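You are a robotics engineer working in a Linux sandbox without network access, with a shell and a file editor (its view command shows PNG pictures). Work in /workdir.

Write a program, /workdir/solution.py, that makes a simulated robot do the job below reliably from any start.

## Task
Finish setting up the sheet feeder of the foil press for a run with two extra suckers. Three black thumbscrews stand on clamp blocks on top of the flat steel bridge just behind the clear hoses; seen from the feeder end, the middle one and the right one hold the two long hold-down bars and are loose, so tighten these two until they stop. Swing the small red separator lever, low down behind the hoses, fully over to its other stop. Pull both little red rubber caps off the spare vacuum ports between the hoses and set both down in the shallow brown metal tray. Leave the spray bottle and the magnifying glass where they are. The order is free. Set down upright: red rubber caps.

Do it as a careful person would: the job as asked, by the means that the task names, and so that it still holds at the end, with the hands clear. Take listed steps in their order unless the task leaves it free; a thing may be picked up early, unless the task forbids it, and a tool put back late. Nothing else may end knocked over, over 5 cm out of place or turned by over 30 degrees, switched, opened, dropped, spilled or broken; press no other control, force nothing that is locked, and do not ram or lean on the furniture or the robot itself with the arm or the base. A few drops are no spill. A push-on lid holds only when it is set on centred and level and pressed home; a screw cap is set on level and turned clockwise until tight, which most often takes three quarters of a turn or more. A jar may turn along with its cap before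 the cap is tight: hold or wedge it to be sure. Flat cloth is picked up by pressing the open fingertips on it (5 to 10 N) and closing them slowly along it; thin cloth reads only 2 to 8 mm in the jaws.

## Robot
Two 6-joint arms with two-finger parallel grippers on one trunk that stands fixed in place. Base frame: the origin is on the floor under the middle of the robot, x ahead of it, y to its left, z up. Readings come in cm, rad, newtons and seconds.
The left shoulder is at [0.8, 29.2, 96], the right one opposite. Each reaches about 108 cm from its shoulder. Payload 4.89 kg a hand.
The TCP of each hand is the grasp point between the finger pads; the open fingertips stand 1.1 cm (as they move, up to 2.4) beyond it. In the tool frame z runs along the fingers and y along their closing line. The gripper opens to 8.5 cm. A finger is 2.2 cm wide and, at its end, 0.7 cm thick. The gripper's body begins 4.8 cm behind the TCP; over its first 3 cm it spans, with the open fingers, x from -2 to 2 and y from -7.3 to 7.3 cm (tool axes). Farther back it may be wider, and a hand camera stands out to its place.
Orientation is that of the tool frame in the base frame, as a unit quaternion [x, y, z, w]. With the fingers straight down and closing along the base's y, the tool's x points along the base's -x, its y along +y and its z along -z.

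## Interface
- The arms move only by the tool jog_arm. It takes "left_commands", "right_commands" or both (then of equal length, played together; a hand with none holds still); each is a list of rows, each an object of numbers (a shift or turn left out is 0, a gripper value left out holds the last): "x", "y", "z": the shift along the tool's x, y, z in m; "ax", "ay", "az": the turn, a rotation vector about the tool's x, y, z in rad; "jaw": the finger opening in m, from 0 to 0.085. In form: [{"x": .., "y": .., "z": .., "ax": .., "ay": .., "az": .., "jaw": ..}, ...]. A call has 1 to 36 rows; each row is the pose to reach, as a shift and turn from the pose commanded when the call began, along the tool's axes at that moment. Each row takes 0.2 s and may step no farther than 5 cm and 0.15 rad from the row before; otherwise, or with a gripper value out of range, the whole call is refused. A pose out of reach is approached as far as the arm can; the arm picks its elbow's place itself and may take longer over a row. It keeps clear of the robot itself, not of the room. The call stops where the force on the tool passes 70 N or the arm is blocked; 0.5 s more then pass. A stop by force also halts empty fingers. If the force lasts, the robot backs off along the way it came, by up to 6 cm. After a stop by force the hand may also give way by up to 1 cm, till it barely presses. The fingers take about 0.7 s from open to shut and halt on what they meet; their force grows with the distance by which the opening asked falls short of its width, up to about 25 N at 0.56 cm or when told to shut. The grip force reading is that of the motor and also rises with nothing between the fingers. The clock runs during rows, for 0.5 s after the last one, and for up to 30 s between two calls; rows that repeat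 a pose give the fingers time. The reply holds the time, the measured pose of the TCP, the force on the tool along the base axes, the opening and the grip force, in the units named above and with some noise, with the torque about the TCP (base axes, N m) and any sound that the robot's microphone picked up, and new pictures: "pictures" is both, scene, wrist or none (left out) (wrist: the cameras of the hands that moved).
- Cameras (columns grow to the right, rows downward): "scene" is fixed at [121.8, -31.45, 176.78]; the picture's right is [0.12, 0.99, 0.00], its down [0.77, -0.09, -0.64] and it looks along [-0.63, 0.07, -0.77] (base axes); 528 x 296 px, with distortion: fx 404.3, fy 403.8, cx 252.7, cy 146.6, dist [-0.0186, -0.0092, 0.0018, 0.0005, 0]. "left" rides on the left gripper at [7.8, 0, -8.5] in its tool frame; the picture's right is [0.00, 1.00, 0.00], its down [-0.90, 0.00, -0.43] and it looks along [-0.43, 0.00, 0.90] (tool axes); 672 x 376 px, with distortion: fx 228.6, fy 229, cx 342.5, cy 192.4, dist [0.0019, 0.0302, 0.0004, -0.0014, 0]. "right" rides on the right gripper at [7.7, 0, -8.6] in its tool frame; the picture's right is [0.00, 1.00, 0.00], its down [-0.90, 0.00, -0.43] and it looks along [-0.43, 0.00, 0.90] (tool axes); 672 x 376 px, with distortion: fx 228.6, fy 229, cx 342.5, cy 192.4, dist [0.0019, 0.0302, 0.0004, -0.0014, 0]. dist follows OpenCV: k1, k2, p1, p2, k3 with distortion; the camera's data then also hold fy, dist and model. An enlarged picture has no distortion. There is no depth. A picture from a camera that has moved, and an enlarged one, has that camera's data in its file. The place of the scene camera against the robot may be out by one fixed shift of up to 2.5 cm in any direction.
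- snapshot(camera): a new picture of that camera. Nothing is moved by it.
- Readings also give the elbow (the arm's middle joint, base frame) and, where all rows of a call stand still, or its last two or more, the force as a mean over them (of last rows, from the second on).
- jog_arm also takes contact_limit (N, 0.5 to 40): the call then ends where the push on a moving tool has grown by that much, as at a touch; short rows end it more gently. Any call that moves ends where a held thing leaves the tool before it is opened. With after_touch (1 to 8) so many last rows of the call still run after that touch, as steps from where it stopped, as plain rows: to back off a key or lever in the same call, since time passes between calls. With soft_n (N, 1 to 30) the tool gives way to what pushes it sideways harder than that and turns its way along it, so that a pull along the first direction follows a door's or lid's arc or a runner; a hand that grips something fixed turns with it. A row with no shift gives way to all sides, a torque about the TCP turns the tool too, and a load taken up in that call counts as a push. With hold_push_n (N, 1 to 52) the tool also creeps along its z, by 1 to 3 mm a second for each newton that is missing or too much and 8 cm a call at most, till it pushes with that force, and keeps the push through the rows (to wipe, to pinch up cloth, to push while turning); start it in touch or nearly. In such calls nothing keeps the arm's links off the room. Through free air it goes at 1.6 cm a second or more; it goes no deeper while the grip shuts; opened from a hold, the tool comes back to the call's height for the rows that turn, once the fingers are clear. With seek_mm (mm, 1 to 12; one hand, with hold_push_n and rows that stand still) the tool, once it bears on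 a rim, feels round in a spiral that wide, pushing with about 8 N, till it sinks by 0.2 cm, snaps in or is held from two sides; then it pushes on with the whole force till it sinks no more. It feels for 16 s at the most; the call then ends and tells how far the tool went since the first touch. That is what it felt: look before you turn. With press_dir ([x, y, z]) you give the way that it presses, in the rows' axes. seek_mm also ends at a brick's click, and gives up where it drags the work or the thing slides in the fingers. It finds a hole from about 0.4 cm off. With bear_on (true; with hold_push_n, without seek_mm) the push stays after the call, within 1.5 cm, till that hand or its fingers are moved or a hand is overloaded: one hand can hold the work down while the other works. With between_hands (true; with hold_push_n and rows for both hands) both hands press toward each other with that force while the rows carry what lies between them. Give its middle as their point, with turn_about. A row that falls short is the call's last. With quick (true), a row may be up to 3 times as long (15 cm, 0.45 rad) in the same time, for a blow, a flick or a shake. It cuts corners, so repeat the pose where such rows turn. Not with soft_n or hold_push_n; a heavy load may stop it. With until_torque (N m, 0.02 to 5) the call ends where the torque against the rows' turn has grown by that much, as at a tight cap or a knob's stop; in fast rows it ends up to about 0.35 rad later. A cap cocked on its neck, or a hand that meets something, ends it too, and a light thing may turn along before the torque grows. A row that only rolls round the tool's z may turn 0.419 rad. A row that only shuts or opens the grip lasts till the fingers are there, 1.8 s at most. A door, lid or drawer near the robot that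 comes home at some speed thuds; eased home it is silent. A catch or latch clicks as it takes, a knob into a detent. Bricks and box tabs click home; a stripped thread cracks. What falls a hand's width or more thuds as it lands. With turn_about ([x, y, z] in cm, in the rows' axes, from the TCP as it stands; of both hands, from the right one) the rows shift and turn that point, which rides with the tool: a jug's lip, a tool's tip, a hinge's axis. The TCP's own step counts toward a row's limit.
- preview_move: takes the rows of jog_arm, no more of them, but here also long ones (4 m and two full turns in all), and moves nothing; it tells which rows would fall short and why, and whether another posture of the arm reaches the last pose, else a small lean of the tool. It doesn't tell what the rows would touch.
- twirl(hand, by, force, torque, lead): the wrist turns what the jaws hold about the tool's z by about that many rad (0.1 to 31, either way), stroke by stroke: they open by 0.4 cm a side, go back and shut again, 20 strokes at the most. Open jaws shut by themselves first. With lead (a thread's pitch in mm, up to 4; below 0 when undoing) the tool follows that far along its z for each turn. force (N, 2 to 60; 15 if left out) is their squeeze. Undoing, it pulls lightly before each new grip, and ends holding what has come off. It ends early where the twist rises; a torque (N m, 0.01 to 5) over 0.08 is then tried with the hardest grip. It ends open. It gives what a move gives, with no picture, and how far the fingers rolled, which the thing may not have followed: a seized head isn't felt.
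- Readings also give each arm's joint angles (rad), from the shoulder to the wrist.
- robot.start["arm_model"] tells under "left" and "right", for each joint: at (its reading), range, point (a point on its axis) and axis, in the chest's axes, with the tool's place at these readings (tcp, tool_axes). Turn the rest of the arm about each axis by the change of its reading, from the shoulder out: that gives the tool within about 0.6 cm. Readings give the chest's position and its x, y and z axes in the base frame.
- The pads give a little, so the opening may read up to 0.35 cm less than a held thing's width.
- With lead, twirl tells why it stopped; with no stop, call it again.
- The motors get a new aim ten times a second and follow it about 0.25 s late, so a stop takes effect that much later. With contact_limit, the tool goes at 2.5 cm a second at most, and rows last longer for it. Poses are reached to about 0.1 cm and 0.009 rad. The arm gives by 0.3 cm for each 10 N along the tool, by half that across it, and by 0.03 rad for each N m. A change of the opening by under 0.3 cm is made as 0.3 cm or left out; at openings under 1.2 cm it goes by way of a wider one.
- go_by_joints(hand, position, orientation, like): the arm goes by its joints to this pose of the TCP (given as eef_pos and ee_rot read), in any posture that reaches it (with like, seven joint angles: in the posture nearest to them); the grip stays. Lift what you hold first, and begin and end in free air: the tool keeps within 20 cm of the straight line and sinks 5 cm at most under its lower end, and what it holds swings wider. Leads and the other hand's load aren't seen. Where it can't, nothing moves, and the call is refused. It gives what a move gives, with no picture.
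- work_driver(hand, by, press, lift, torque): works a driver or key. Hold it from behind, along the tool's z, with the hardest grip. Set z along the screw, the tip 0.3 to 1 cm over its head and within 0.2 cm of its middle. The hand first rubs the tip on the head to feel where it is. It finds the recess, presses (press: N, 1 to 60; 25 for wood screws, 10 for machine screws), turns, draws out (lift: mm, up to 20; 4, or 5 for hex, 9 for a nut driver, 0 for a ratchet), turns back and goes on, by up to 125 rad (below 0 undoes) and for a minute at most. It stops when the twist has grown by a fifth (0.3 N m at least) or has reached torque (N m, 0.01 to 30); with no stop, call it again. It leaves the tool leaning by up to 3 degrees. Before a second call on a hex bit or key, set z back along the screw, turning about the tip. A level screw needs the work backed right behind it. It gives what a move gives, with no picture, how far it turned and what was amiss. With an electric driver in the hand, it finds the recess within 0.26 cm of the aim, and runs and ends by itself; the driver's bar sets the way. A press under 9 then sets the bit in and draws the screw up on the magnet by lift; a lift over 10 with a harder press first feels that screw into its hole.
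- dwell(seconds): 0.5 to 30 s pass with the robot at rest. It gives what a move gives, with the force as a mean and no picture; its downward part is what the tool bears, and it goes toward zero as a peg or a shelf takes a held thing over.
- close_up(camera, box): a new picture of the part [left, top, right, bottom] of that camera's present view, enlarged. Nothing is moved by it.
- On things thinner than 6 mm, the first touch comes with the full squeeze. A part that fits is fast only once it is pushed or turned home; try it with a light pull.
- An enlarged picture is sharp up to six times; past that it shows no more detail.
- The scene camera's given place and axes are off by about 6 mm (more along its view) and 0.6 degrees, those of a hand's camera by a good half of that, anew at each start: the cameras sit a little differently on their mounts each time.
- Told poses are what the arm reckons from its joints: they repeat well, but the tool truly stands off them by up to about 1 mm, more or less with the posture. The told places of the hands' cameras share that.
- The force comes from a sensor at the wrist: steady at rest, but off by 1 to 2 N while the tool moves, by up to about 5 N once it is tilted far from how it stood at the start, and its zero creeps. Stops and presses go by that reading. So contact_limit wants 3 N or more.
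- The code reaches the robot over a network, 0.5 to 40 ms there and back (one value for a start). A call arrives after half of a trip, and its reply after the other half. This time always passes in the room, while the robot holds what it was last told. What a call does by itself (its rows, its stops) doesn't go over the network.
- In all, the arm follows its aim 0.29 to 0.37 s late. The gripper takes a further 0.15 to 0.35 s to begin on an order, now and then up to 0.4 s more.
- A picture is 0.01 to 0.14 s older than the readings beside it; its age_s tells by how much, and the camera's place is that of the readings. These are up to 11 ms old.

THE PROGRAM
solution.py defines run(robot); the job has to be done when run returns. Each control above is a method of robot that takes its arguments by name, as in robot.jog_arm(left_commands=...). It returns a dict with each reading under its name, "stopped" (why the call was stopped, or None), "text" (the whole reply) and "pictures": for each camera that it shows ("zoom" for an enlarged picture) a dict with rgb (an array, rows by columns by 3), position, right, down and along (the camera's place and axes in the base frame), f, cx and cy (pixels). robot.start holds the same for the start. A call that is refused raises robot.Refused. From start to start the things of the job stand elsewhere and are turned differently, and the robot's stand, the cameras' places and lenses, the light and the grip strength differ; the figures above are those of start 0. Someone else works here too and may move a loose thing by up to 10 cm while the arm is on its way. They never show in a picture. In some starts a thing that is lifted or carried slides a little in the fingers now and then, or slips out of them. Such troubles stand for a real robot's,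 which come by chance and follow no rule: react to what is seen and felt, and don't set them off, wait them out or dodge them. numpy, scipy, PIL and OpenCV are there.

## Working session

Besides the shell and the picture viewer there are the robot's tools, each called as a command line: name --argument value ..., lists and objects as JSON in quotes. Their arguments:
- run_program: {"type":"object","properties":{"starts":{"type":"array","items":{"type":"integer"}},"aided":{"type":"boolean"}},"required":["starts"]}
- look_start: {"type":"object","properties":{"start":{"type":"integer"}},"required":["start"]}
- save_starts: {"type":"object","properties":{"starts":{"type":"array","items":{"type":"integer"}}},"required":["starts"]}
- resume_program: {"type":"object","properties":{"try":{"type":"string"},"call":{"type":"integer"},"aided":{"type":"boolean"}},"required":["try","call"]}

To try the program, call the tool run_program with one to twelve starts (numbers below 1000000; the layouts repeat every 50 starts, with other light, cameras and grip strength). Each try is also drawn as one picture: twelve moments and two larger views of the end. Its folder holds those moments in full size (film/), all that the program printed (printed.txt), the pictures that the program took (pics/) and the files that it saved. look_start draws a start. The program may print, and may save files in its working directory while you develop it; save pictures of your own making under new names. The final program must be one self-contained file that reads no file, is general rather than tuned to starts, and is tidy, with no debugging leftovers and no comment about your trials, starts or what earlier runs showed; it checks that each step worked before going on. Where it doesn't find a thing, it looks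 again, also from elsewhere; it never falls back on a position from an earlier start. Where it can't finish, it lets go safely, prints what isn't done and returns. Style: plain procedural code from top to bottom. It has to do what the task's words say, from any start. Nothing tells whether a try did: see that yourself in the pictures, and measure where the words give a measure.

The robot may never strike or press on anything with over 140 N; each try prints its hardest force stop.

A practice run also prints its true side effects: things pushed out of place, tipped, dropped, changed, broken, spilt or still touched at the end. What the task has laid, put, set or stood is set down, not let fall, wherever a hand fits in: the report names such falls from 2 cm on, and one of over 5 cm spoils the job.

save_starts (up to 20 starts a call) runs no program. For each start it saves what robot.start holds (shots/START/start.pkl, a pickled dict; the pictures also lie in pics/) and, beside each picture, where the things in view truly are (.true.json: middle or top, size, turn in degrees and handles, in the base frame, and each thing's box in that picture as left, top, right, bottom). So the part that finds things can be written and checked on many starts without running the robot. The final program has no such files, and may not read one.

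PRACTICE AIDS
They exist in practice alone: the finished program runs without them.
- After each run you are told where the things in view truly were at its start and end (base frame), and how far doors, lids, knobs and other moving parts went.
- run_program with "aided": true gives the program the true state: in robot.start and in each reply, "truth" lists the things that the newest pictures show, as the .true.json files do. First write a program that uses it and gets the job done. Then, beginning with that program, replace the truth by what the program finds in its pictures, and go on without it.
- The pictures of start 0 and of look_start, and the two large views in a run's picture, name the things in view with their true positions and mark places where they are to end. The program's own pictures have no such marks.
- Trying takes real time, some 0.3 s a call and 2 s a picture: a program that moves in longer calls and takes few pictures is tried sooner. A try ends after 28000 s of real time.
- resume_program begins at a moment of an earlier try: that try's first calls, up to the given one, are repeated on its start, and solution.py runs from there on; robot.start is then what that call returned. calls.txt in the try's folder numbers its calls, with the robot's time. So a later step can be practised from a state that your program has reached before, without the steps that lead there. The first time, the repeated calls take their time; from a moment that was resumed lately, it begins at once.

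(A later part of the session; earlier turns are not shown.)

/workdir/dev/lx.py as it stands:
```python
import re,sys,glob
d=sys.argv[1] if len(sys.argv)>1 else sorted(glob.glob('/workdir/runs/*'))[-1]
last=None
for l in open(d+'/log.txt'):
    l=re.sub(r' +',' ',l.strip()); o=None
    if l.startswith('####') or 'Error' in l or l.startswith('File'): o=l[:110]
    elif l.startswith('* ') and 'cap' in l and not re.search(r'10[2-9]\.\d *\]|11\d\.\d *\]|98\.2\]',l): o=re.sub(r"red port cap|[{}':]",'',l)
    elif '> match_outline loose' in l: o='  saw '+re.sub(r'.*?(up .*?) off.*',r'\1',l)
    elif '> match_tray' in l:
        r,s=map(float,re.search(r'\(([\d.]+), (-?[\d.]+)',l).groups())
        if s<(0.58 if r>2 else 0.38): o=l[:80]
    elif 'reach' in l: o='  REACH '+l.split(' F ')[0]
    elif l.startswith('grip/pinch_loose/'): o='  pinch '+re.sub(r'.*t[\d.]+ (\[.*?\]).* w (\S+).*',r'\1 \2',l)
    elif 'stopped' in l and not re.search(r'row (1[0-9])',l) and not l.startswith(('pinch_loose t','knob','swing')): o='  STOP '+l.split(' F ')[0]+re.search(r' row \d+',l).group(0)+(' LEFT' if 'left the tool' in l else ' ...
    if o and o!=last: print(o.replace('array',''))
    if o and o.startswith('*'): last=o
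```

run_program --starts '[2000,2058,2113,2154,2206,2251,2302,2353,2418,2488,2527,2583]'

```text
start 2000: the program ran to its end; ended at 242 s after 143 calls; force stops 0; side effects: none; picture: runs/026_start2000/film.png
truly, at the start (base frame, cm): near left bar thumbscrew middle [89.6, 1.0, 96.8], turned to 60.0 degrees (shut 0.0, open 120.0); red separator lever middle [81.0, -10.5, 92.6], turned to 0.0 degrees (shut 0.0, open 40.0); near right bar thumbscrew middle [89.6, -9.5, 96.9], turned to 60.0 degrees (shut 0.0, open 120.0); right red port cap middle [74.0, -4.7, 98.2], turned -91.0 degrees; shallow parts tray top [59.0, -31.0, 99.4], turned -90.0 degrees; left red port cap middle [74.0, 2.4, 98.2], turned -91.0 degrees; spray bottle middle [43.7, -45.5, 101.5], turned 5.0 degrees; magnifying glass middle [44.0, -62.0, 88.9], turned -85.0 degrees; spray bottle trigger middle [40.0, -45.8, 110.5], turned to -0.0 degrees (shut 0.0, open 20.0); shallow parts tray middle [59.0, -31.0, 99.7], turned -90.0 degrees; main vacuum hose middle [78.9, -24.4, 101.3]; right sucker hose middle [75.6, -12.9, 101.6]; left sucker hose middle [75.7, 7.6, 101.2]; ruler middle [68.0, -45.0, 88.1], turned -1.0 degrees; air blast knob middle [80.0, -37.8, 94.2], turned to 0.0 degrees (shut -120.0, open 120.0); middle sucker hose middle [75.7, -2.3, 102.2]
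truly, at the end (base frame, cm): near left bar thumbscrew middle [89.6, 1.0, 96.8], turned to 0.0 degrees (shut 0.0, open 120.0); red separator lever middle [81.9, -10.5, 92.2], turned to 40.0 degrees (shut 0.0, open 40.0); near right bar thumbscrew middle [89.6, -9.5, 96.9], turned to -0.0 degrees (shut 0.0, open 120.0); right red port cap middle [60.8, -32.3, 100.2], turned 179.0 degrees; shallow parts tray top [59.0, -31.0, 99.4], turned -90.0 degrees; left red port cap middle [58.4, -29.2, 100.3], turned 166.0 degrees; spray bottle middle [43.7, -45.5, 101.5], turned 5.0 degrees; magnifying glass middle [44.0, -62.0, 88.9], turned -85.0 degrees; shallow parts tray middle [59.0, -31.0, 99.7], turned -90.0 degrees; spray bottle trigger middle [40.0, -45.8, 110.5], turned to -0.0 degrees (shut 0.0, open 20.0); main vacuum hose middle [78.9, -24.4, 101.3]; right sucker hose middle [75.6, -12.9, 101.6]; middle sucker hose middle [75.7, -2.3, 102.2]; air blast knob middle [80.0, -37.8, 94.2], turned to 0.0 degrees (shut -120.0, open 120.0); sheet gap knob middle [89.0, -26.2, 97.3], turned to 0.0 degrees (shut 0.0, open 180.0); ruler middle [68.0, -45.0, 88.1], turned -1.0 degrees
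truly, parts that move: near left bar thumbscrew turns from 0 (shut) to 120 (open) degrees: 60 at the start, -0 to 60.6 on the way, 0 at the end; red separator lever turns from 0 (shut) to 40 (open) degrees: 0 at the start, 0 to 40 on the way, 40 at the end; near right bar thumbscrew turns from 0 (shut) to 120 (open) degrees: 60 at the start, -0 to 60.5 on the way, -0 at the end; spray bottle trigger turns from 0 (shut) to 20 (open) degrees: -0 at the start, -0 to -0 on the way, -0 at the end; air blast knob turns from -120 (shut) to 120 (open) degrees: 0 at the start, 0 to 0 on the way, 0 at the end; sucker carriage slides from 0 (shut) to 50 (open) mm: -0 at the start, -0 to -0 on the way, -0 at the end; sucker bar slides from 0 (shut) to 8 (open) mm: -0.2 at the start, -0.2 to -0.2 on the way, -0.2 at the end; pile table slides from 0 (shut) to -100 (open) mm: -0 at the start, -0 to -0 on the way, -0 at the end
All done.

start 2058: the program ran to its end; ended at 243 s after 137 calls; force stops 0; side effects: none; picture: runs/026_start2058/film.png
truly, at the start (base frame, cm): near left bar thumbscrew middle [89.6, 6.0, 96.8], turned to 60.0 degrees (shut 0.0, open 120.0); red separator lever middle [81.0, -5.5, 92.6], turned to 0.0 degrees (shut 0.0, open 40.0); near right bar thumbscrew middle [89.6, -4.5, 96.9], turned to 60.0 degrees (shut 0.0, open 120.0); right red port cap middle [74.0, 0.2, 98.2], turned -91.0 degrees; shallow parts tray top [59.0, -26.0, 99.4], turned -90.0 degrees; left red port cap middle [74.0, 7.4, 98.2], turned -91.0 degrees; spray bottle middle [44.8, -36.1, 101.5], turned 126.0 degrees; magnifying glass middle [44.0, -57.0, 88.9], turned -85.0 degrees; spray bottle trigger middle [47.0, -39.1, 110.5], turned to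 -0.0 degrees (shut 0.0, open 20.0); shallow parts tray middle [59.0, -26.0, 99.7], turned -90.0 degrees; left sucker hose middle [75.7, 12.6, 101.2]; middle sucker hose middle [75.7, 2.7, 102.2]; main vacuum hose middle [78.9, -19.5, 101.3]; right sucker hose middle [75.6, -7.9, 101.6]; grey sensor cable middle [81.5, 19.8, 99.1]; ruler middle [68.0, -40.0, 88.1], turned -1.0 degrees
truly, at the end (base frame, cm): near left bar thumbscrew middle [89.6, 6.0, 96.8], turned to 0.1 degrees (shut 0.0, open 120.0); red separator lever middle [81.9, -5.5, 92.2], turned to 40.0 degrees (shut 0.0, open 40.0); near right bar thumbscrew middle [89.6, -4.5, 96.9], turned to -0.0 degrees (shut 0.0, open 120.0); right red port cap middle [60.7, -27.0, 100.2], turned -180.0 degrees; shallow parts tray top [59.0, -26.0, 99.4], turned -90.0 degrees; left red port cap middle [57.9, -23.9, 100.3], turned 167.0 degrees; spray bottle middle [44.8, -36.1, 101.5], turned 126.0 degrees; magnifying glass middle [44.0, -57.0, 88.9], turned -85.0 degrees; shallow parts tray middle [59.0, -26.0, 99.7], turned -90.0 degrees; spray bottle trigger middle [47.0, -39.1, 110.5], turned to -0.0 degrees (shut 0.0, open 20.0); main vacuum hose middle [78.9, -19.5, 101.3]; right sucker hose middle [75.6, -7.9, 101.6]; middle sucker hose middle [75.7, 2.7, 102.2]; air blast knob middle [80.0, -32.9, 94.2], turned to 0.0 degrees (shut -120.0, open 120.0); sheet gap knob middle [89.0, -21.2, 97.3], turned to 0.0 degrees (shut 0.0, open 180.0); left sucker hose middle [75.7, 12.6, 101.2]
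truly, parts that move: near left bar thumbscrew turns from 0 (shut) to 120 (open) degrees: 60 at the start, -0 to 60.3 on the way, 0.1 at the end; red separator lever turns from 0 (shut) to 40 (open) degrees: 0 at the start, 0 to 40 on the way, 40 at the end; near right bar thumbscrew turns from 0 (shut) to 120 (open) degrees: 60 at the start, -0 to 60.9 on the way, -0 at the end; spray bottle trigger turns from 0 (shut) to 20 (open) degrees: -0 at the start, -0 to -0 on the way, -0 at the end; sucker carriage slides from 0 (shut) to 50 (open) mm: -0 at the start, -0 to -0 on the way, -0 at the end; sucker bar slides from 0 (shut) to 8 (open) mm: -0.2 at the start, -0.2 to -0.2 on the way, -0.2 at the end; middle strap thumbscrew turns from 0 (shut) to 120 (open) degrees: 0 at the start, 0 to 0 on the way, 0 at the end; right strap thumbscrew turns from 0 (shut) to 120 (open) degrees: 0 at the start, 0 to 0 on the way, 0 at the end
All done.

start 2113: the program ran to its end; ended at 224 s after 131 calls; force stops 0; side effects: none; picture: runs/026_start2113/film.png
truly, at the start (base frame, cm): near left bar thumbscrew middle [89.6, 6.0, 96.8], turned to 60.0 degrees (shut 0.0, open 120.0); red separator lever middle [81.0, -5.5, 92.6], turned to 0.0 degrees (shut 0.0, open 40.0); near right bar thumbscrew middle [89.6, -4.5, 96.9], turned to 60.0 degrees (shut 0.0, open 120.0); shallow parts tray top [59.0, -26.0, 99.4], turned -90.0 degrees; spray bottle middle [42.8, -33.2, 101.5], turned 60.0 degrees; magnifying glass middle [42.8, -68.9, 88.9], turned -78.0 degrees; spray bottle trigger middle [40.9, -36.4, 110.5], turned to -0.0 degrees (shut 0.0, open 20.0); shallow parts tray middle [59.0, -26.0, 99.7], turned -90.0 degrees; right sucker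 hose middle [75.6, -7.9, 101.6]; main vacuum hose middle [78.9, -19.5, 101.3]
truly, at the end (base frame, cm): near left bar thumbscrew middle [89.6, 6.0, 96.8], turned to -0.0 degrees (shut 0.0, open 120.0); red separator lever middle [81.9, -5.5, 92.2], turned to 40.0 degrees (shut 0.0, open 40.0); near right bar thumbscrew middle [89.6, -4.5, 96.9], turned to 0.0 degrees (shut 0.0, open 120.0); right red port cap middle [60.7, -27.2, 100.2], turned -180.0 degrees; shallow parts tray top [59.0, -26.0, 99.4], turned -90.0 degrees; left red port cap middle [58.2, -23.9, 100.3], turned 162.0 degrees; spray bottle middle [42.8, -33.2, 101.5], turned 60.0 degrees; magnifying glass middle [42.8, -68.9, 88.9], turned -78.0 degrees; shallow parts tray middle [59.0, -26.0, 99.7], turned -90.0 degrees; spray bottle trigger middle [40.9, -36.4, 110.5], turned to -0.0 degrees (shut 0.0, open 20.0); main vacuum hose middle [78.9, -19.5, 101.3]; right sucker hose middle [75.6, -7.9, 101.6]; middle sucker hose middle [75.7, 2.7, 102.2]; air blast knob middle [80.0, -32.9, 94.2], turned to 0.0 degrees (shut -120.0, open 120.0); sheet gap knob middle [89.0, -21.2, 97.3], turned to 0.0 degrees (shut 0.0, open 180.0); left sucker hose middle [75.7, 12.6, 101.2]
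truly, parts that move: near left bar thumbscrew turns from 0 (shut) to 120 (open) degrees: 60 at the start, -0 to 60.4 on the way, -0 at the end; red separator lever turns from 0 (shut) to 40 (open) degrees: 0 at the start, 0 to 40 on the way, 40 at the end; near right bar thumbscrew turns from 0 (shut) to 120 (open) degrees: 60 at the start, -0 to 60.9 on the way, 0 at the end; spray bottle trigger turns from 0 (shut) to 20 (open) degrees: -0 at the start, -0 to -0 on the way, -0 at the end; sucker carriage slides from 0 (shut) to 50 (open) mm: -0 at the start, -0 to -0 on the way, -0 at the end; sucker bar slides from 0 (shut) to 8 (open) mm: -0.2 at the start, -0.2 to -0.2 on the way, -0.2 at the end; pile table slides from 0 (shut) to -100 (open) mm: -0 at the start, -0 to -0 on the way, -0 at the end; middle strap thumbscrew turns from 0 (shut) to 120 (open) degrees: 0 at the start, 0 to 0 on the way, 0 at the end
All done.

start 2154: the program ran to its end; ended at 222 s after 131 calls; force stops 0; side effects: none; picture: runs/026_start2154/film.png
truly, at the start (base frame, cm): near left bar thumbscrew middle [59.1, 74.7, 96.8], turned to 60.0 degrees (shut 0.0, open 120.0); red separator lever middle [61.2, 60.5, 92.6], turned to 0.0 degrees (shut 0.0, open 40.0); near right bar thumbscrew middle [66.6, 67.2, 96.9], turned to 60.0 degrees (shut 0.0, open 120.0); right red port cap middle [52.2, 59.6, 98.2], turned -46.0 degrees; shallow parts tray top [60.1, 30.4, 99.4], turned -45.0 degrees; left red port cap middle [47.1, 64.6, 98.2], turned -46.0 degrees; spray bottle middle [52.0, 12.5, 101.5], turned 135.0 degrees; magnifying glass middle [67.9, -0.3, 88.9], turned -40.0 degrees; spray bottle trigger middle [54.6, 9.9, 110.5], turned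 to -0.0 degrees (shut 0.0, open 20.0); middle sucker hose middle [51.6, 62.5, 102.2]; right sucker hose middle [59.0, 54.9, 101.6]; shallow parts tray middle [60.1, 30.4, 99.7], turned -45.0 degrees; left sucker hose middle [44.6, 69.5, 101.2]; main vacuum hose middle [69.6, 49.1, 101.3]; blank cream card middle [48.4, 56.9, 87.0], its own corners [[30.4, 59.9, 87.0], [51.4, 38.9, 87.0], [66.3, 53.8, 87.0], [45.3, 74.8, 87.0]], 100% lying open; sucker bar middle [52.7, 60.2, 89.8], slid to -0.02 (shut 0.0, open 0.8)
truly, at the end (base frame, cm): near left bar thumbscrew middle [59.1, 74.7, 96.8], turned to 0.0 degrees (shut 0.0, open 120.0); red separator lever middle [61.8, 61.1, 92.2], turned to 40.0 degrees (shut 0.0, open 40.0); near right bar thumbscrew middle [66.6, 67.2, 96.9], turned to 0.0 degrees (shut 0.0, open 120.0); right red port cap middle [61.9, 31.0, 100.2], turned -135.0 degrees; shallow parts tray top [60.1, 30.4, 99.4], turned -45.0 degrees; left red port cap middle [58.0, 31.3, 100.3], turned -152.0 degrees; spray bottle middle [52.0, 12.5, 101.5], turned 135.0 degrees; magnifying glass middle [67.9, -0.3, 88.9], turned -40.0 degrees; shallow parts tray middle [60.1, 30.4, 99.7], turned -45.0 degrees; main vacuum hose middle [69.6, 49.1, 101.3]; right sucker hose middle [59.0, 54.9, 101.6]; spray bottle trigger middle [54.6, 9.9, 110.5], turned to -0.0 degrees (shut 0.0, open 20.0); middle sucker hose middle [51.6, 62.5, 102.2]; air blast knob middle [79.8, 40.4, 94.2], turned to 0.0 degrees (shut -120.0, open 120.0); sheet gap knob middle [77.9, 55.0, 97.3], turned to 0.0 degrees (shut 0.0, open 180.0); left sucker hose middle [44.6, 69.5, 101.2]
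truly, parts that move: near left bar thumbscrew turns from 0 (shut) to 120 (open) degrees: 60 at the start, -0 to 60 on the way, 0 at the end; red separator lever turns from 0 (shut) to 40 (open) degrees: 0 at the start, 0 to 40 on the way, 40 at the end; near right bar thumbscrew turns from 0 (shut) to 120 (open) degrees: 60 at the start, -0 to 60.1 on the way, 0 at the end; spray bottle trigger turns from 0 (shut) to 20 (open) degrees: -0 at the start, -0 to -0 on the way, -0 at the end; sucker bar slides from 0 (shut) to 8 (open) mm: -0.2 at the start, -0.2 to -0.2 on the way, -0.2 at the end; sucker carriage slides from 0 (shut) to 50 (open) mm: -0 at the start, -0 to -0 on the way, -0 at the end; pile table slides from 0 (shut) to -100 (open) mm: -0 at the start, -0 to -0 on the way, -0 at the end; middle strap thumbscrew turns from 0 (shut) to 120 (open) degrees: 0 at the start, 0 to 0 on the way, 0 at the end
All done.

start 2206: the program ran to its end; ended at 215 s after 131 calls; force stops 0; side effects: none; picture: runs/026_start2206/film.png
truly, at the start (base frame, cm): near left bar thumbscrew middle [62.7, 71.1, 96.8], turned to 60.0 degrees (shut 0.0, open 120.0); red separator lever middle [64.7, 56.9, 92.6], turned to 0.0 degrees (shut 0.0, open 40.0); near right bar thumbscrew middle [70.1, 63.7, 96.9], turned to 60.0 degrees (shut 0.0, open 120.0); right red port cap middle [55.7, 56.1, 98.2], turned -46.0 degrees; shallow parts tray top [63.6, 26.9, 99.4], turned -45.0 degrees; left red port cap middle [50.7, 61.1, 98.2], turned -46.0 degrees; spray bottle middle [61.6, 6.6, 101.5], turned 15.0 degrees; magnifying glass middle [75.0, -5.7, 88.9], turned -40.0 degrees; spray bottle trigger middle [58.0, 5.6, 110.5], turned to -0.0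 degrees (shut 0.0, open 20.0); middle sucker hose middle [55.1, 59.0, 102.2]; left sucker hose middle [48.2, 66.0, 101.2]; right sucker hose middle [62.5, 51.4, 101.6]; shallow parts tray middle [63.6, 26.9, 99.7], turned -45.0 degrees; grey sensor cable middle [47.1, 75.2, 99.1]; main vacuum hose middle [73.1, 45.6, 101.3]; sucker carriage middle [55.6, 57.9, 90.2], slid to -0.0 (shut 0.0, open 5.0)
truly, at the end (base frame, cm): near left bar thumbscrew middle [62.7, 71.1, 96.8], turned to -0.0 degrees (shut 0.0, open 120.0); red separator lever middle [65.4, 57.6, 92.2], turned to 40.0 degrees (shut 0.0, open 40.0); near right bar thumbscrew middle [70.1, 63.7, 96.9], turned to -0.0 degrees (shut 0.0, open 120.0); right red port cap middle [65.5, 27.1, 100.2], turned -136.0 degrees; shallow parts tray top [63.7, 26.9, 99.4], turned -45.0 degrees; left red port cap middle [61.6, 27.5, 100.3], turned -153.0 degrees; spray bottle middle [61.6, 6.6, 101.5], turned 15.0 degrees; magnifying glass middle [75.0, -5.7, 88.9], turned -40.0 degrees; shallow parts tray middle [63.7, 26.9, 99.7], turned -45.0 degrees; main vacuum hose middle [73.1, 45.6, 101.3]; right sucker hose middle [62.5, 51.4, 101.6]; spray bottle trigger middle [58.0, 5.6, 110.5], turned to -0.0 degrees (shut 0.0, open 20.0); middle sucker hose middle [55.1, 59.0, 102.2]; air blast knob middle [83.3, 36.9, 94.2], turned to 0.0 degrees (shut -120.0, open 120.0); sheet gap knob middle [81.5, 51.5, 97.3], turned to 0.0 degrees (shut 0.0, open 180.0); left sucker hose middle [48.2, 66.0, 101.2]
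truly, parts that move: near left bar thumbscrew turns from 0 (shut) to 120 (open) degrees: 60 at the start, -0 to 60 on the way, -0 at the end; red separator lever turns from 0 (shut) to 40 (open) degrees: 0 at the start, 0 to 40 on the way, 40 at the end; near right bar thumbscrew turns from 0 (shut) to 120 (open) degrees: 60 at the start, -0 to 60.2 on the way, -0 at the end; spray bottle trigger turns from 0 (shut) to 20 (open) degrees: -0 at the start, -0 to -0 on the way, -0 at the end; sucker carriage slides from 0 (shut) to 50 (open) mm: -0 at the start, -0 to -0 on the way, -0 at the end; sucker bar slides from 0 (shut) to 8 (open) mm: -0.2 at the start, -0.2 to -0.2 on the way, -0.2 at the end; middle strap thumbscrew turns from 0 (shut) to 120 (open) degrees: 0 at the start, 0 to 0 on the way, 0 at the end; right strap thumbscrew turns from 0 (shut) to 120 (open) degrees: 0 at the start, 0 to 0 on the way, 0 at the end
All done.

start 2251: the program ran to its end; ended at 256 s after 143 calls; force stops 0; side effects: none; picture: runs/026_start2251/film.png
truly, at the start (base frame, cm): near left bar thumbscrew middle [55.6, 71.1, 96.8], turned to 60.0 degrees (shut 0.0, open 120.0); red separator lever middle [57.6, 56.9, 92.6], turned to 0.0 degrees (shut 0.0, open 40.0); near right bar thumbscrew middle [63.0, 63.7, 96.9], turned to 60.0 degrees (shut 0.0, open 120.0); right red port cap middle [48.6, 56.1, 98.2], turned -46.0 degrees; shallow parts tray top [56.6, 26.9, 99.4], turned -45.0 degrees; left red port cap middle [43.6, 61.1, 98.2], turned -46.0 degrees; spray bottle middle [52.6, 7.7, 101.5], turned 48.0 degrees; magnifying glass middle [67.9, -5.7, 88.9], turned -40.0 degrees; spray bottle trigger middle [50.1, 5.0, 110.5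], turned to -0.0 degrees (shut 0.0, open 20.0); blue suction knob middle [35.5, 87.9, 107.2], turned to 0.0 degrees (shut -120.0, open 120.0); shallow parts tray middle [56.6, 26.9, 99.7], turned -45.0 degrees; grey sensor cable middle [40.1, 75.2, 99.1]; left sucker hose middle [41.1, 66.0, 101.2]
truly, at the end (base frame, cm): near left bar thumbscrew middle [55.6, 71.1, 96.8], turned to -0.0 degrees (shut 0.0, open 120.0); red separator lever middle [58.3, 57.6, 92.2], turned to 40.0 degrees (shut 0.0, open 40.0); near right bar thumbscrew middle [63.0, 63.7, 96.9], turned to -0.0 degrees (shut 0.0, open 120.0); right red port cap middle [58.3, 26.8, 100.2], turned -135.0 degrees; shallow parts tray top [56.6, 26.9, 99.4], turned -45.0 degrees; left red port cap middle [54.1, 26.9, 100.2], turned -150.0 degrees; spray bottle middle [52.6, 7.7, 101.5], turned 48.0 degrees; magnifying glass middle [67.9, -5.7, 88.9], turned -40.0 degrees; shallow parts tray middle [56.6, 26.9, 99.7], turned -45.0 degrees; main vacuum hose middle [66.0, 45.6, 101.3]; right sucker hose middle [55.5, 51.4, 101.6]; spray bottle trigger middle [50.1, 5.0, 110.5], turned to -0.0 degrees (shut 0.0, open 20.0); middle sucker hose middle [48.0, 59.0, 102.2]; air blast knob middle [76.3, 36.9, 94.2], turned to 0.0 degrees (shut -120.0, open 120.0); sheet gap knob middle [74.4, 51.5, 97.3], turned to 0.0 degrees (shut 0.0, open 180.0); left sucker hose middle [41.1, 66.0, 101.2]
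truly, parts that move: near left bar thumbscrew turns from 0 (shut) to 120 (open) degrees: 60 at the start, -0 to 60 on the way, -0 at the end; red separator lever turns from 0 (shut) to 40 (open) degrees: 0 at the start, 0 to 40 on the way, 40 at the end; near right bar thumbscrew turns from 0 (shut) to 120 (open) degrees: 60 at the start, -0 to 60.1 on the way, -0 at the end; spray bottle trigger turns from 0 (shut) to 20 (open) degrees: -0 at the start, -0 to -0 on the way, -0 at the end; blue suction knob turns from -120 (shut) to 120 (open) degrees: 0 at the start, 0 to 0 on the way, 0 at the end; sucker carriage slides from 0 (shut) to 50 (open) mm: -0 at the start, -0 to -0 on the way, -0 at the end; sucker bar slides from 0 (shut) to 8 (open) mm: -0.2 at the start, -0.2 to -0.2 on the way, -0.2 at the end; middle strap thumbscrew turns from 0 (shut) to 120 (open) degrees: 0 at the start, 0 to 0 on the way, 0 at the end
All done.

start 2302: the program ran to its end; ended at 232 s after 134 calls; force stops 0; side effects: none; picture: runs/026_start2302/film.png
truly, at the start (base frame, cm): near left bar thumbscrew middle [55.6, 71.1, 96.8], turned to 60.0 degrees (shut 0.0, open 120.0); red separator lever middle [57.6, 56.9, 92.6], turned to 0.0 degrees (shut 0.0, open 40.0); near right bar thumbscrew middle [63.0, 63.7, 96.9], turned to 60.0 degrees (shut 0.0, open 120.0); right red port cap middle [48.6, 56.1, 98.2], turned -46.0 degrees; shallow parts tray top [56.6, 26.9, 99.4], turned -45.0 degrees; left red port cap middle [43.6, 61.1, 98.2], turned -46.0 degrees; spray bottle middle [58.3, 9.6, 101.5], turned 123.0 degrees; magnifying glass middle [67.9, -5.7, 88.9], turned -40.0 degrees; spray bottle trigger middle [60.3, 6.6, 110.5],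 turned to -0.0 degrees (shut 0.0, open 20.0); blue suction knob middle [35.5, 87.9, 107.2], turned to 0.0 degrees (shut -120.0, open 120.0); grey sensor cable middle [40.1, 75.2, 99.1]; left sucker hose middle [41.1, 66.0, 101.2]; shallow parts tray middle [56.6, 26.9, 99.7], turned -45.0 degrees; spare clamp thumbscrew middle [47.0, 79.8, 96.9], turned to 0.0 degrees (shut 0.0, open 120.0); spare bridge clamp middle [47.6, 79.7, 94.2], slid to 0.0 (shut 0.0, open 2.0); middle sucker hose middle [48.0, 59.0, 102.2]
truly, at the end (base frame, cm): near left bar thumbscrew middle [55.6, 71.1, 96.8], turned to -0.0 degrees (shut 0.0, open 120.0); red separator lever middle [58.3, 57.6, 92.2], turned to 40.0 degrees (shut 0.0, open 40.0); near right bar thumbscrew middle [63.0, 63.7, 96.9], turned to -0.0 degrees (shut 0.0, open 120.0); right red port cap middle [58.6, 27.3, 100.2], turned -135.0 degrees; shallow parts tray top [56.6, 26.9, 99.4], turned -45.0 degrees; left red port cap middle [54.7, 27.7, 100.3], turned -154.0 degrees; spray bottle middle [58.3, 9.6, 101.5], turned 123.0 degrees; magnifying glass middle [67.9, -5.7, 88.9], turned -40.0 degrees; shallow parts tray middle [56.6, 26.9, 99.7], turned -45.0 degrees; main vacuum hose middle [66.0, 45.6, 101.3]; right sucker hose middle [55.5, 51.4, 101.6]; spray bottle trigger middle [60.3, 6.6, 110.5], turned to -0.0 degrees (shut 0.0, open 20.0); middle sucker hose middle [48.0, 59.0, 102.2]; air blast knob middle [76.3, 36.9, 94.2], turned to 0.0 degrees (shut -120.0, open 120.0); sheet gap knob middle [74.4, 51.5, 97.3], turned to 0.0 degrees (shut 0.0, open 180.0); left sucker hose middle [41.1, 66.0, 101.2]
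truly, parts that move: near left bar thumbscrew turns from 0 (shut) to 120 (open) degrees: 60 at the start, -0 to 60 on the way, -0 at the end; red separator lever turns from 0 (shut) to 40 (open) degrees: 0 at the start, 0 to 40 on the way, 40 at the end; near right bar thumbscrew turns from 0 (shut) to 120 (open) degrees: 60 at the start, -0 to 60 on the way, -0 at the end; spray bottle trigger turns from 0 (shut) to 20 (open) degrees: -0 at the start, -0 to -0 on the way, -0 at the end; blue suction knob turns from -120 (shut) to 120 (open) degrees: 0 at the start, 0 to 0 on the way, 0 at the end; spare clamp thumbscrew turns from 0 (shut) to 120 (open) degrees: 0 at the start, 0 to 0 on the way, 0 at the end; spare bridge clamp slides from 0 (shut) to 20 (open) mm: 0 at the start, 0 to 0 on the way, 0 at the end; sucker carriage slides from 0 (shut) to 50 (open) mm: -0 at the start, -0 to -0 on the way, -0 at the end
All done.

start 2353: the program ran to its end; ended at 220 s after 131 calls; force stops 0; side effects: none; picture: runs/026_start2353/film.png
truly, at the start (base frame, cm): near left bar thumbscrew middle [55.6, 71.1, 96.8], turned to 60.0 degrees (shut 0.0, open 120.0); red separator lever middle [57.6, 56.9, 92.6], turned to 0.0 degrees (shut 0.0, open 40.0); near right bar thumbscrew middle [63.0, 63.7, 96.9], turned to 60.0 degrees (shut 0.0, open 120.0); right red port cap middle [48.6, 56.1, 98.2], turned -46.0 degrees; shallow parts tray top [56.6, 26.9, 99.4], turned -45.0 degrees; left red port cap middle [43.6, 61.1, 98.2], turned -46.0 degrees; spray bottle middle [51.1, 10.2, 101.5], turned 156.0 degrees; magnifying glass middle [64.8, -4.9, 88.9], turned 149.0 degrees; spray bottle trigger middle [54.4, 8.7, 110.5], turned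 to -0.0 degrees (shut 0.0, open 20.0); middle sucker hose middle [48.0, 59.0, 102.2]; right sucker hose middle [55.4, 51.4, 101.6]; left sucker hose middle [41.1, 66.0, 101.2]; shallow parts tray middle [56.6, 26.9, 99.7], turned -45.0 degrees; sucker carriage middle [48.5, 57.9, 90.2], slid to -0.0 (shut 0.0, open 5.0); main vacuum hose middle [66.0, 45.6, 101.3]; sucker bar middle [49.2, 56.6, 89.8], slid to -0.02 (shut 0.0, open 0.8)
truly, at the end (base frame, cm): near left bar thumbscrew middle [55.6, 71.1, 96.8], turned to 0.0 degrees (shut 0.0, open 120.0); red separator lever middle [58.3, 57.6, 92.2], turned to 40.0 degrees (shut 0.0, open 40.0); near right bar thumbscrew middle [63.0, 63.7, 96.9], turned to 0.0 degrees (shut 0.0, open 120.0); right red port cap middle [58.4, 27.1, 100.2], turned -135.0 degrees; shallow parts tray top [56.6, 26.9, 99.4], turned -45.0 degrees; left red port cap middle [54.6, 27.3, 100.2], turned -156.0 degrees; spray bottle middle [51.1, 10.2, 101.5], turned 156.0 degrees; magnifying glass middle [64.8, -4.9, 88.9], turned 149.0 degrees; shallow parts tray middle [56.6, 26.9, 99.7], turned -45.0 degrees; spray bottle trigger middle [54.4, 8.7, 110.5], turned to -0.0 degrees (shut 0.0, open 20.0); main vacuum hose middle [66.0, 45.6, 101.3]; right sucker hose middle [55.4, 51.4, 101.6]; middle sucker hose middle [48.0, 59.0, 102.2]; air blast knob middle [76.2, 36.9, 94.2], turned to 0.0 degrees (shut -120.0, open 120.0); sheet gap knob middle [74.4, 51.5, 97.3], turned to 0.0 degrees (shut 0.0, open 180.0); left sucker hose middle [41.1, 66.0, 101.2]
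truly, parts that move: near left bar thumbscrew turns from 0 (shut) to 120 (open) degrees: 60 at the start, -0 to 60 on the way, 0 at the end; red separator lever turns from 0 (shut) to 40 (open) degrees: 0 at the start, 0 to 40 on the way, 40 at the end; near right bar thumbscrew turns from 0 (shut) to 120 (open) degrees: 60 at the start, -0 to 60 on the way, 0 at the end; spray bottle trigger turns from 0 (shut) to 20 (open) degrees: -0 at the start, -0 to -0 on the way, -0 at the end; sucker carriage slides from 0 (shut) to 50 (open) mm: -0 at the start, -0 to -0 on the way, -0 at the end; sucker bar slides from 0 (shut) to 8 (open) mm: -0.2 at the start, -0.2 to -0.2 on the way, -0.2 at the end; pile table slides from 0 (shut) to -100 (open) mm: -0 at the start, -0 to -0 on the way, -0 at the end; middle strap thumbscrew turns from 0 (shut) to 120 (open) degrees: 0 at the start, 0 to 0 on the way, 0 at the end
All done.

start 2418: the program ran to its end; ended at 224 s after 131 calls; force stops 0; side effects: none; picture: runs/026_start2418/film.png
truly, at the start (base frame, cm): near left bar thumbscrew middle [59.1, 74.7, 96.8], turned to 60.0 degrees (shut 0.0, open 120.0); red separator lever middle [61.2, 60.5, 92.6], turned to 0.0 degrees (shut 0.0, open 40.0); near right bar thumbscrew middle [66.6, 67.2, 96.9], turned to 60.0 degrees (shut 0.0, open 120.0); right red port cap middle [52.2, 59.6, 98.2], turned -46.0 degrees; shallow parts tray top [60.1, 30.4, 99.4], turned -45.0 degrees; left red port cap middle [47.1, 64.6, 98.2], turned -46.0 degrees; spray bottle middle [55.9, 11.8, 101.5], turned 156.0 degrees; magnifying glass middle [75.0, -5.4, 88.9], turned 131.0 degrees; spray bottle trigger middle [59.2, 10.3, 110.5], turned to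 -0.0 degrees (shut 0.0, open 20.0); blue suction knob middle [39.1, 91.5, 107.2], turned to 0.0 degrees (shut -120.0, open 120.0); grey sensor cable middle [43.6, 78.7, 99.1]; left sucker hose middle [44.6, 69.5, 101.2]; shallow parts tray middle [60.1, 30.4, 99.7], turned -45.0 degrees; spare clamp thumbscrew middle [50.5, 83.3, 96.9], turned to 0.0 degrees (shut 0.0, open 120.0); middle sucker hose middle [51.6, 62.5, 102.2]; spare bridge clamp middle [51.1, 83.2, 94.2], slid to 0.0 (shut 0.0, open 2.0)
truly, at the end (base frame, cm): near left bar thumbscrew middle [59.1, 74.7, 96.8], turned to -0.0 degrees (shut 0.0, open 120.0); red separator lever middle [61.8, 61.1, 92.2], turned to 40.0 degrees (shut 0.0, open 40.0); near right bar thumbscrew middle [66.6, 67.2, 96.9], turned to -0.0 degrees (shut 0.0, open 120.0); right red port cap middle [62.2, 30.6, 100.2], turned -135.0 degrees; shallow parts tray top [60.1, 30.4, 99.4], turned -45.0 degrees; left red port cap middle [58.2, 30.9, 100.2], turned -154.0 degrees; spray bottle middle [55.9, 11.8, 101.5], turned 156.0 degrees; magnifying glass middle [75.0, -5.4, 88.9], turned 131.0 degrees; shallow parts tray middle [60.1, 30.4, 99.7], turned -45.0 degrees; main vacuum hose middle [69.6, 49.1, 101.3]; right sucker hose middle [59.0, 54.9, 101.6]; spray bottle trigger middle [59.2, 10.3, 110.5], turned to -0.0 degrees (shut 0.0, open 20.0); middle sucker hose middle [51.6, 62.5, 102.2]; air blast knob middle [79.8, 40.4, 94.2], turned to 0.0 degrees (shut -120.0, open 120.0); sheet gap knob middle [77.9, 55.0, 97.3], turned to 0.0 degrees (shut 0.0, open 180.0); left sucker hose middle [44.6, 69.5, 101.2]
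truly, parts that move: near left bar thumbscrew turns from 0 (shut) to 120 (open) degrees: 60 at the start, -0 to 60 on the way, -0 at the end; red separator lever turns from 0 (shut) to 40 (open) degrees: 0 at the start, 0 to 40 on the way, 40 at the end; near right bar thumbscrew turns from 0 (shut) to 120 (open) degrees: 60 at the start, -0 to 60.1 on the way, -0 at the end; spray bottle trigger turns from 0 (shut) to 20 (open) degrees: -0 at the start, -0 to -0 on the way, -0 at the end; blue suction knob turns from -120 (shut) to 120 (open) degrees: 0 at the start, 0 to 0 on the way, 0 at the end; spare clamp thumbscrew turns from 0 (shut) to 120 (open) degrees: 0 at the start, 0 to 0 on the way, 0 at the end; spare bridge clamp slides from 0 (shut) to 20 (open) mm: 0 at the start, 0 to 0 on the way, 0 at the end; sucker carriage slides from 0 (shut) to 50 (open) mm: -0 at the start, -0 to -0 on the way, -0 at the end
All done.

start 2488: the program ran to its end; ended at 232 s after 134 calls; force stops 0; side effects: none; picture: runs/026_start2488/film.png
truly, at the start (base frame, cm): near left bar thumbscrew middle [62.7, 71.1, 96.8], turned to 60.0 degrees (shut 0.0, open 120.0); red separator lever middle [64.7, 56.9, 92.6], turned to 0.0 degrees (shut 0.0, open 40.0); near right bar thumbscrew middle [70.1, 63.7, 96.9], turned to 60.0 degrees (shut 0.0, open 120.0); right red port cap middle [55.7, 56.1, 98.2], turned -46.0 degrees; shallow parts tray top [63.6, 26.9, 99.4], turned -45.0 degrees; left red port cap middle [50.7, 61.1, 98.2], turned -46.0 degrees; spray bottle middle [60.1, 13.1, 101.5], turned 137.0 degrees; magnifying glass middle [78.6, -10.7, 88.9], turned -65.0 degrees; spray bottle trigger middle [62.7, 10.5, 110.5],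 turned to -0.0 degrees (shut 0.0, open 20.0); middle sucker hose middle [55.1, 59.0, 102.2]; shallow parts tray middle [63.6, 26.9, 99.7], turned -45.0 degrees; left sucker hose middle [48.2, 66.0, 101.2]; right sucker hose middle [62.5, 51.4, 101.6]; grey sensor cable middle [47.1, 75.2, 99.1]
truly, at the end (base frame, cm): near left bar thumbscrew middle [62.7, 71.1, 96.8], turned to -0.0 degrees (shut 0.0, open 120.0); red separator lever middle [65.4, 57.6, 92.2], turned to 40.0 degrees (shut 0.0, open 40.0); near right bar thumbscrew middle [70.1, 63.7, 96.9], turned to -0.0 degrees (shut 0.0, open 120.0); right red port cap middle [65.5, 27.5, 100.2], turned -135.0 degrees; shallow parts tray top [63.6, 26.9, 99.4], turned -45.0 degrees; left red port cap middle [61.5, 27.9, 100.3], turned -153.0 degrees; spray bottle middle [60.1, 13.1, 101.5], turned 137.0 degrees; magnifying glass middle [78.6, -10.7, 88.9], turned -65.0 degrees; spray bottle trigger middle [62.7, 10.5, 110.5], turned to -0.0 degrees (shut 0.0, open 20.0); shallow parts tray middle [63.7, 26.9, 99.7], turned -45.0 degrees; main vacuum hose middle [73.1, 45.6, 101.3]; right sucker hose middle [62.5, 51.4, 101.6]; middle sucker hose middle [55.1, 59.0, 102.2]; air blast knob middle [83.3, 36.9, 94.2], turned to 0.0 degrees (shut -120.0, open 120.0); sheet gap knob middle [81.5, 51.5, 97.3], turned to 0.0 degrees (shut 0.0, open 180.0); left sucker hose middle [48.2, 66.0, 101.2]
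truly, parts that move: near left bar thumbscrew turns from 0 (shut) to 120 (open) degrees: 60 at the start, -0 to 60 on the way, -0 at the end; red separator lever turns from 0 (shut) to 40 (open) degrees: 0 at the start, 0 to 40 on the way, 40 at the end; near right bar thumbscrew turns from 0 (shut) to 120 (open) degrees: 60 at the start, -0 to 60.4 on the way, -0 at the end; spray bottle trigger turns from 0 (shut) to 20 (open) degrees: -0 at the start, -0 to -0 on the way, -0 at the end; sucker carriage slides from 0 (shut) to 50 (open) mm: -0 at the start, -0 to -0 on the way, -0 at the end; sucker bar slides from 0 (shut) to 8 (open) mm: -0.2 at the start, -0.2 to -0.2 on the way, -0.2 at the end; pile table slides from 0 (shut) to -100 (open) mm: -0 at the start, -0 to -0 on the way, -0 at the end; middle strap thumbscrew turns from 0 (shut) to 120 (open) degrees: 0 at the start, 0 to 0 on the way, 0 at the end
All done.

start 2527: the program ran to its end; ended at 223 s after 133 calls; force stops 0; side effects: none; picture: runs/026_start2527/film.png
truly, at the start (base frame, cm): near left bar thumbscrew middle [55.6, 71.1, 96.8], turned to 60.0 degrees (shut 0.0, open 120.0); red separator lever middle [57.6, 56.9, 92.6], turned to 0.0 degrees (shut 0.0, open 40.0); near right bar thumbscrew middle [63.0, 63.7, 96.9], turned to 60.0 degrees (shut 0.0, open 120.0); right red port cap middle [48.6, 56.1, 98.2], turned -46.0 degrees; shallow parts tray top [56.6, 26.9, 99.4], turned -45.0 degrees; left red port cap middle [43.6, 61.1, 98.2], turned -46.0 degrees; spray bottle middle [54.8, 5.7, 101.5], turned 25.0 degrees; magnifying glass middle [70.4, -7.6, 88.9], turned -43.0 degrees; spray bottle trigger middle [51.5, 4.1, 110.5], turned to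 -0.0 degrees (shut 0.0, open 20.0); blue suction knob middle [35.5, 87.9, 107.2], turned to 0.0 degrees (shut -120.0, open 120.0); grey sensor cable middle [40.1, 75.2, 99.1]; left sucker hose middle [41.1, 66.0, 101.2]; shallow parts tray middle [56.6, 26.9, 99.7], turned -45.0 degrees; spare clamp thumbscrew middle [47.0, 79.8, 96.9], turned to 0.0 degrees (shut 0.0, open 120.0); spare bridge clamp middle [47.6, 79.7, 94.2], slid to 0.0 (shut 0.0, open 2.0); middle sucker hose middle [48.0, 59.0, 102.2]
truly, at the end (base frame, cm): near left bar thumbscrew middle [55.6, 71.1, 96.8], turned to -0.0 degrees (shut 0.0, open 120.0); red separator lever middle [58.3, 57.6, 92.2], turned to 40.0 degrees (shut 0.0, open 40.0); near right bar thumbscrew middle [63.0, 63.7, 96.9], turned to -0.0 degrees (shut 0.0, open 120.0); right red port cap middle [58.6, 27.1, 100.2], turned -135.0 degrees; shallow parts tray top [56.6, 26.9, 99.4], turned -45.0 degrees; left red port cap middle [54.6, 27.3, 100.2], turned -151.0 degrees; spray bottle middle [54.8, 5.7, 101.5], turned 25.0 degrees; magnifying glass middle [70.4, -7.6, 88.9], turned -43.0 degrees; shallow parts tray middle [56.6, 26.9, 99.7], turned -45.0 degrees; main vacuum hose middle [66.0, 45.6, 101.3]; right sucker hose middle [55.5, 51.4, 101.6]; spray bottle trigger middle [51.5, 4.1, 110.5], turned to -0.0 degrees (shut 0.0, open 20.0); middle sucker hose middle [48.0, 59.0, 102.2]; air blast knob middle [76.3, 36.9, 94.2], turned to 0.0 degrees (shut -120.0, open 120.0); sheet gap knob middle [74.4, 51.5, 97.3], turned to 0.0 degrees (shut 0.0, open 180.0); left sucker hose middle [41.1, 66.0, 101.2]
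truly, parts that move: near left bar thumbscrew turns from 0 (shut) to 120 (open) degrees: 60 at the start, -0 to 60 on the way, -0 at the end; red separator lever turns from 0 (shut) to 40 (open) degrees: 0 at the start, 0 to 40 on the way, 40 at the end; near right bar thumbscrew turns from 0 (shut) to 120 (open) degrees: 60 at the start, -0 to 60 on the way, -0 at the end; spray bottle trigger turns from 0 (shut) to 20 (open) degrees: -0 at the start, -0 to -0 on the way, -0 at the end; blue suction knob turns from -120 (shut) to 120 (open) degrees: 0 at the start, 0 to 0 on the way, 0 at the end; spare clamp thumbscrew turns from 0 (shut) to 120 (open) degrees: 0 at the start, 0 to 0 on the way, 0 at the end; spare bridge clamp slides from 0 (shut) to 20 (open) mm: 0 at the start, 0 to 0 on the way, 0 at the end; sucker carriage slides from 0 (shut) to 50 (open) mm: -0 at the start, -0 to -0 on the way, -0 at the end
All done.

start 2583: the program ran to its end; ended at 226 s after 134 calls; force stops 0; side effects: none; picture: runs/026_start2583/film.png
truly, at the start (base frame, cm): near left bar thumbscrew middle [55.6, 71.1, 96.8], turned to 60.0 degrees (shut 0.0, open 120.0); red separator lever middle [57.6, 56.9, 92.6], turned to 0.0 degrees (shut 0.0, open 40.0); near right bar thumbscrew middle [63.0, 63.7, 96.9], turned to 60.0 degrees (shut 0.0, open 120.0); right red port cap middle [48.6, 56.1, 98.2], turned -46.0 degrees; shallow parts tray top [56.6, 26.9, 99.4], turned -45.0 degrees; left red port cap middle [43.6, 61.1, 98.2], turned -46.0 degrees; spray bottle middle [56.7, 3.7, 101.5], turned -19.0 degrees; magnifying glass middle [71.5, -10.8, 88.9], turned 145.0 degrees; spray bottle trigger middle [53.2, 4.9, 110.5], turned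 to -0.0 degrees (shut 0.0, open 20.0); middle sucker hose middle [48.0, 59.0, 102.2]; right sucker hose middle [55.5, 51.4, 101.6]; left sucker hose middle [41.1, 66.0, 101.2]; shallow parts tray middle [56.6, 26.9, 99.7], turned -45.0 degrees; sucker carriage middle [48.5, 57.9, 90.2], slid to -0.0 (shut 0.0, open 5.0); sucker bar middle [49.2, 56.6, 89.8], slid to -0.02 (shut 0.0, open 0.8); main vacuum hose middle [66.0, 45.6, 101.3]
truly, at the end (base frame, cm): near left bar thumbscrew middle [55.6, 71.1, 96.8], turned to 0.0 degrees (shut 0.0, open 120.0); red separator lever middle [58.3, 57.6, 92.2], turned to 40.0 degrees (shut 0.0, open 40.0); near right bar thumbscrew middle [63.0, 63.7, 96.9], turned to 0.0 degrees (shut 0.0, open 120.0); right red port cap middle [58.6, 27.0, 100.2], turned -135.0 degrees; shallow parts tray top [56.6, 26.9, 99.4], turned -45.0 degrees; left red port cap middle [54.7, 27.3, 100.2], turned -154.0 degrees; spray bottle middle [56.7, 3.7, 101.5], turned -19.0 degrees; magnifying glass middle [71.5, -10.8, 88.9], turned 145.0 degrees; shallow parts tray middle [56.6, 26.9, 99.7], turned -45.0 degrees; main vacuum hose middle [66.0, 45.6, 101.3]; right sucker hose middle [55.5, 51.4, 101.6]; spray bottle trigger middle [53.2, 4.9, 110.5], turned to -0.0 degrees (shut 0.0, open 20.0); middle sucker hose middle [48.0, 59.0, 102.2]; air blast knob middle [76.3, 36.9, 94.2], turned to 0.0 degrees (shut -120.0, open 120.0); sheet gap knob middle [74.4, 51.5, 97.3], turned to 0.0 degrees (shut 0.0, open 180.0); left sucker hose middle [41.1, 66.0, 101.2]
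truly, parts that move: near left bar thumbscrew turns from 0 (shut) to 120 (open) degrees: 60 at the start, -0 to 60 on the way, 0 at the end; red separator lever turns from 0 (shut) to 40 (open) degrees: 0 at the start, 0 to 40 on the way, 40 at the end; near right bar thumbscrew turns from 0 (shut) to 120 (open) degrees: 60 at the start, -0 to 60 on the way, 0 at the end; spray bottle trigger turns from 0 (shut) to 20 (open) degrees: -0 at the start, -0 to -0 on the way, -0 at the end; sucker carriage slides from 0 (shut) to 50 (open) mm: -0 at the start, -0 to -0 on the way, -0 at the end; sucker bar slides from 0 (shut) to 8 (open) mm: -0.2 at the start, -0.2 to -0.2 on the way, -0.2 at the end; pile table slides from 0 (shut) to -100 (open) mm: -0 at the start, -0 to -0 on the way, -0 at the end; middle strap thumbscrew turns from 0 (shut) to 120 (open) degrees: 0 at the start, 0 to 0 on the way, 0 at the end
All done.
```

```bash
cd /workdir/dev; for d in ../runs/026*; do echo "== $(basename $d) tray: $(grep '> match_tray' $d/log.txt | sed -E 's/.*\(([0-9.]+), (-?[0-9.]+),.*/\2/' | tr '\n' ' ') | parts min: $(grep '> match_outline sight' $d/log.txt | sed -E 's/.*#[0-9]+ ([0-9.]+) off.*/\1/' | sort | head -3 | tr '\n' ' ') | knob $(grep '> knob_stroke' $d/log.txt | awk '{printf "%.4s ", $3}')"; python lx.py $d | grep -v "saw up 0.7" ; done
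```

```text
== 026_start2000 tray: 0.69 0.48 0.67 0.44 0.65  | parts min: 0.46 0.55 0.70  | knob None 26.9 2.19 None None 9.15 9.15 
  saw up 0.05 lie 0.08 flip 0.06 at [-17.27 -17.01 99.9 ] #28 0.08
  saw up 0.05 lie 0.09 flip 0.08 at [-20.77 -14.18 99.9 ] #28 0.09
  saw up 0.05 lie 0.09 flip 0.08 at [-20.77 -14.36 99.9 ] #28 0.09
  saw up 0.06 lie 0.07 flip 0.06 at [-17.23 -17.02 99.9 ] #29 0.07
== 026_start2058 tray: 0.69 0.5 0.67 0.27 0.67 0.64  | parts min: 0.44 0.53 0.67  | knob None 26.1 0.87 None 27.3 11.1 
> match_tray (1.0, 0.27, 0, ([-30.4, -21.2, 99.4])) 0.0s
== 026_start2113 tray: 0.68 0.51 0.67 0.37 0.64  | parts min: 0.53 0.58 0.64  | knob None 25.4 0.41 None 27.1 1.31 
> match_tray (1.0, 0.37, 0, ([-30.4, -21.2, 99.4])) 0.0s
== 026_start2154 tray: 0.69 0.52 0.66 0.31 0.65  | parts min: 0.40 0.51 0.66  | knob None 26.0 0.10 None 25.1 0.47 
> match_tray (1.0, 0.31, 0, ([-30.2, -21.2, 99.4])) 0.0s
== 026_start2206 tray: 0.66 0.57 0.63 0.39 0.63  | parts min: 0.39 0.55 0.63  | knob None 24.2 0.01 None 26.0 0.65 
== 026_start2251 tray: 0.68 0.58 0.66 0.37 0.63  | parts min: 0.28 0.45 0.48  | knob None 25.5 None 0.13 0.02 None 25.6 0.58 
> match_tray (1.0, 0.37, 0, ([-30.2, -21.4, 99.4])) 0.0s
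== 026_start2302 tray: 0.62 0.53 0.61 0.3 0.58  | parts min: 0.29 0.45 0.56  | knob None 25.8 -0.0 None 25.3 16.6 
> match_tray (1.0, 0.3, 0, ([-30.4, -21.2, 99.4])) 0.0s
== 026_start2353 tray: 0.66 0.55 0.65 0.39 0.63  | parts min: 0.37 0.55 0.64  | knob None 24.8 -0.1 None 25.1 0.60 
== 026_start2418 tray: 0.63 0.67 0.62 0.43 0.59  | parts min: 0.31 0.51 0.55  | knob None 26.3 -0.3 None 25.0 0.23 
== 026_start2488 tray: 0.67 0.5 0.65 0.28 0.62  | parts min: 0.26 0.44 0.61  | knob None 24.4 -0.0 None 25.9 0.79 
> match_tray (1.0, 0.28, 0, ([-30.2, -21.2, 99.4])) 0.0s
== 026_start2527 tray: 0.7 0.57 0.68 0.39 0.66  | parts min: 0.37 0.39 0.66  | knob None 25.1 0.13 None 25.1 0.29 
  saw up 0.05 lie 0.07 flip 0.05 at [-17.28 -17.15 99.9 ] #10 0.07
  saw up 0.05 lie 0.07 flip 0.06 at [-17.21 -17.1 99.9 ] #27 0.07
== 026_start2583 tray: 0.68 0.55 0.65 0.36 0.62  | parts min: 0.28 0.46 0.52  | knob None 25.2 -0.4 None 24.8 -0.2 
> match_tray (1.0, 0.36, 0, ([-30.2, -21.4, 99.4])) 0.0s
```

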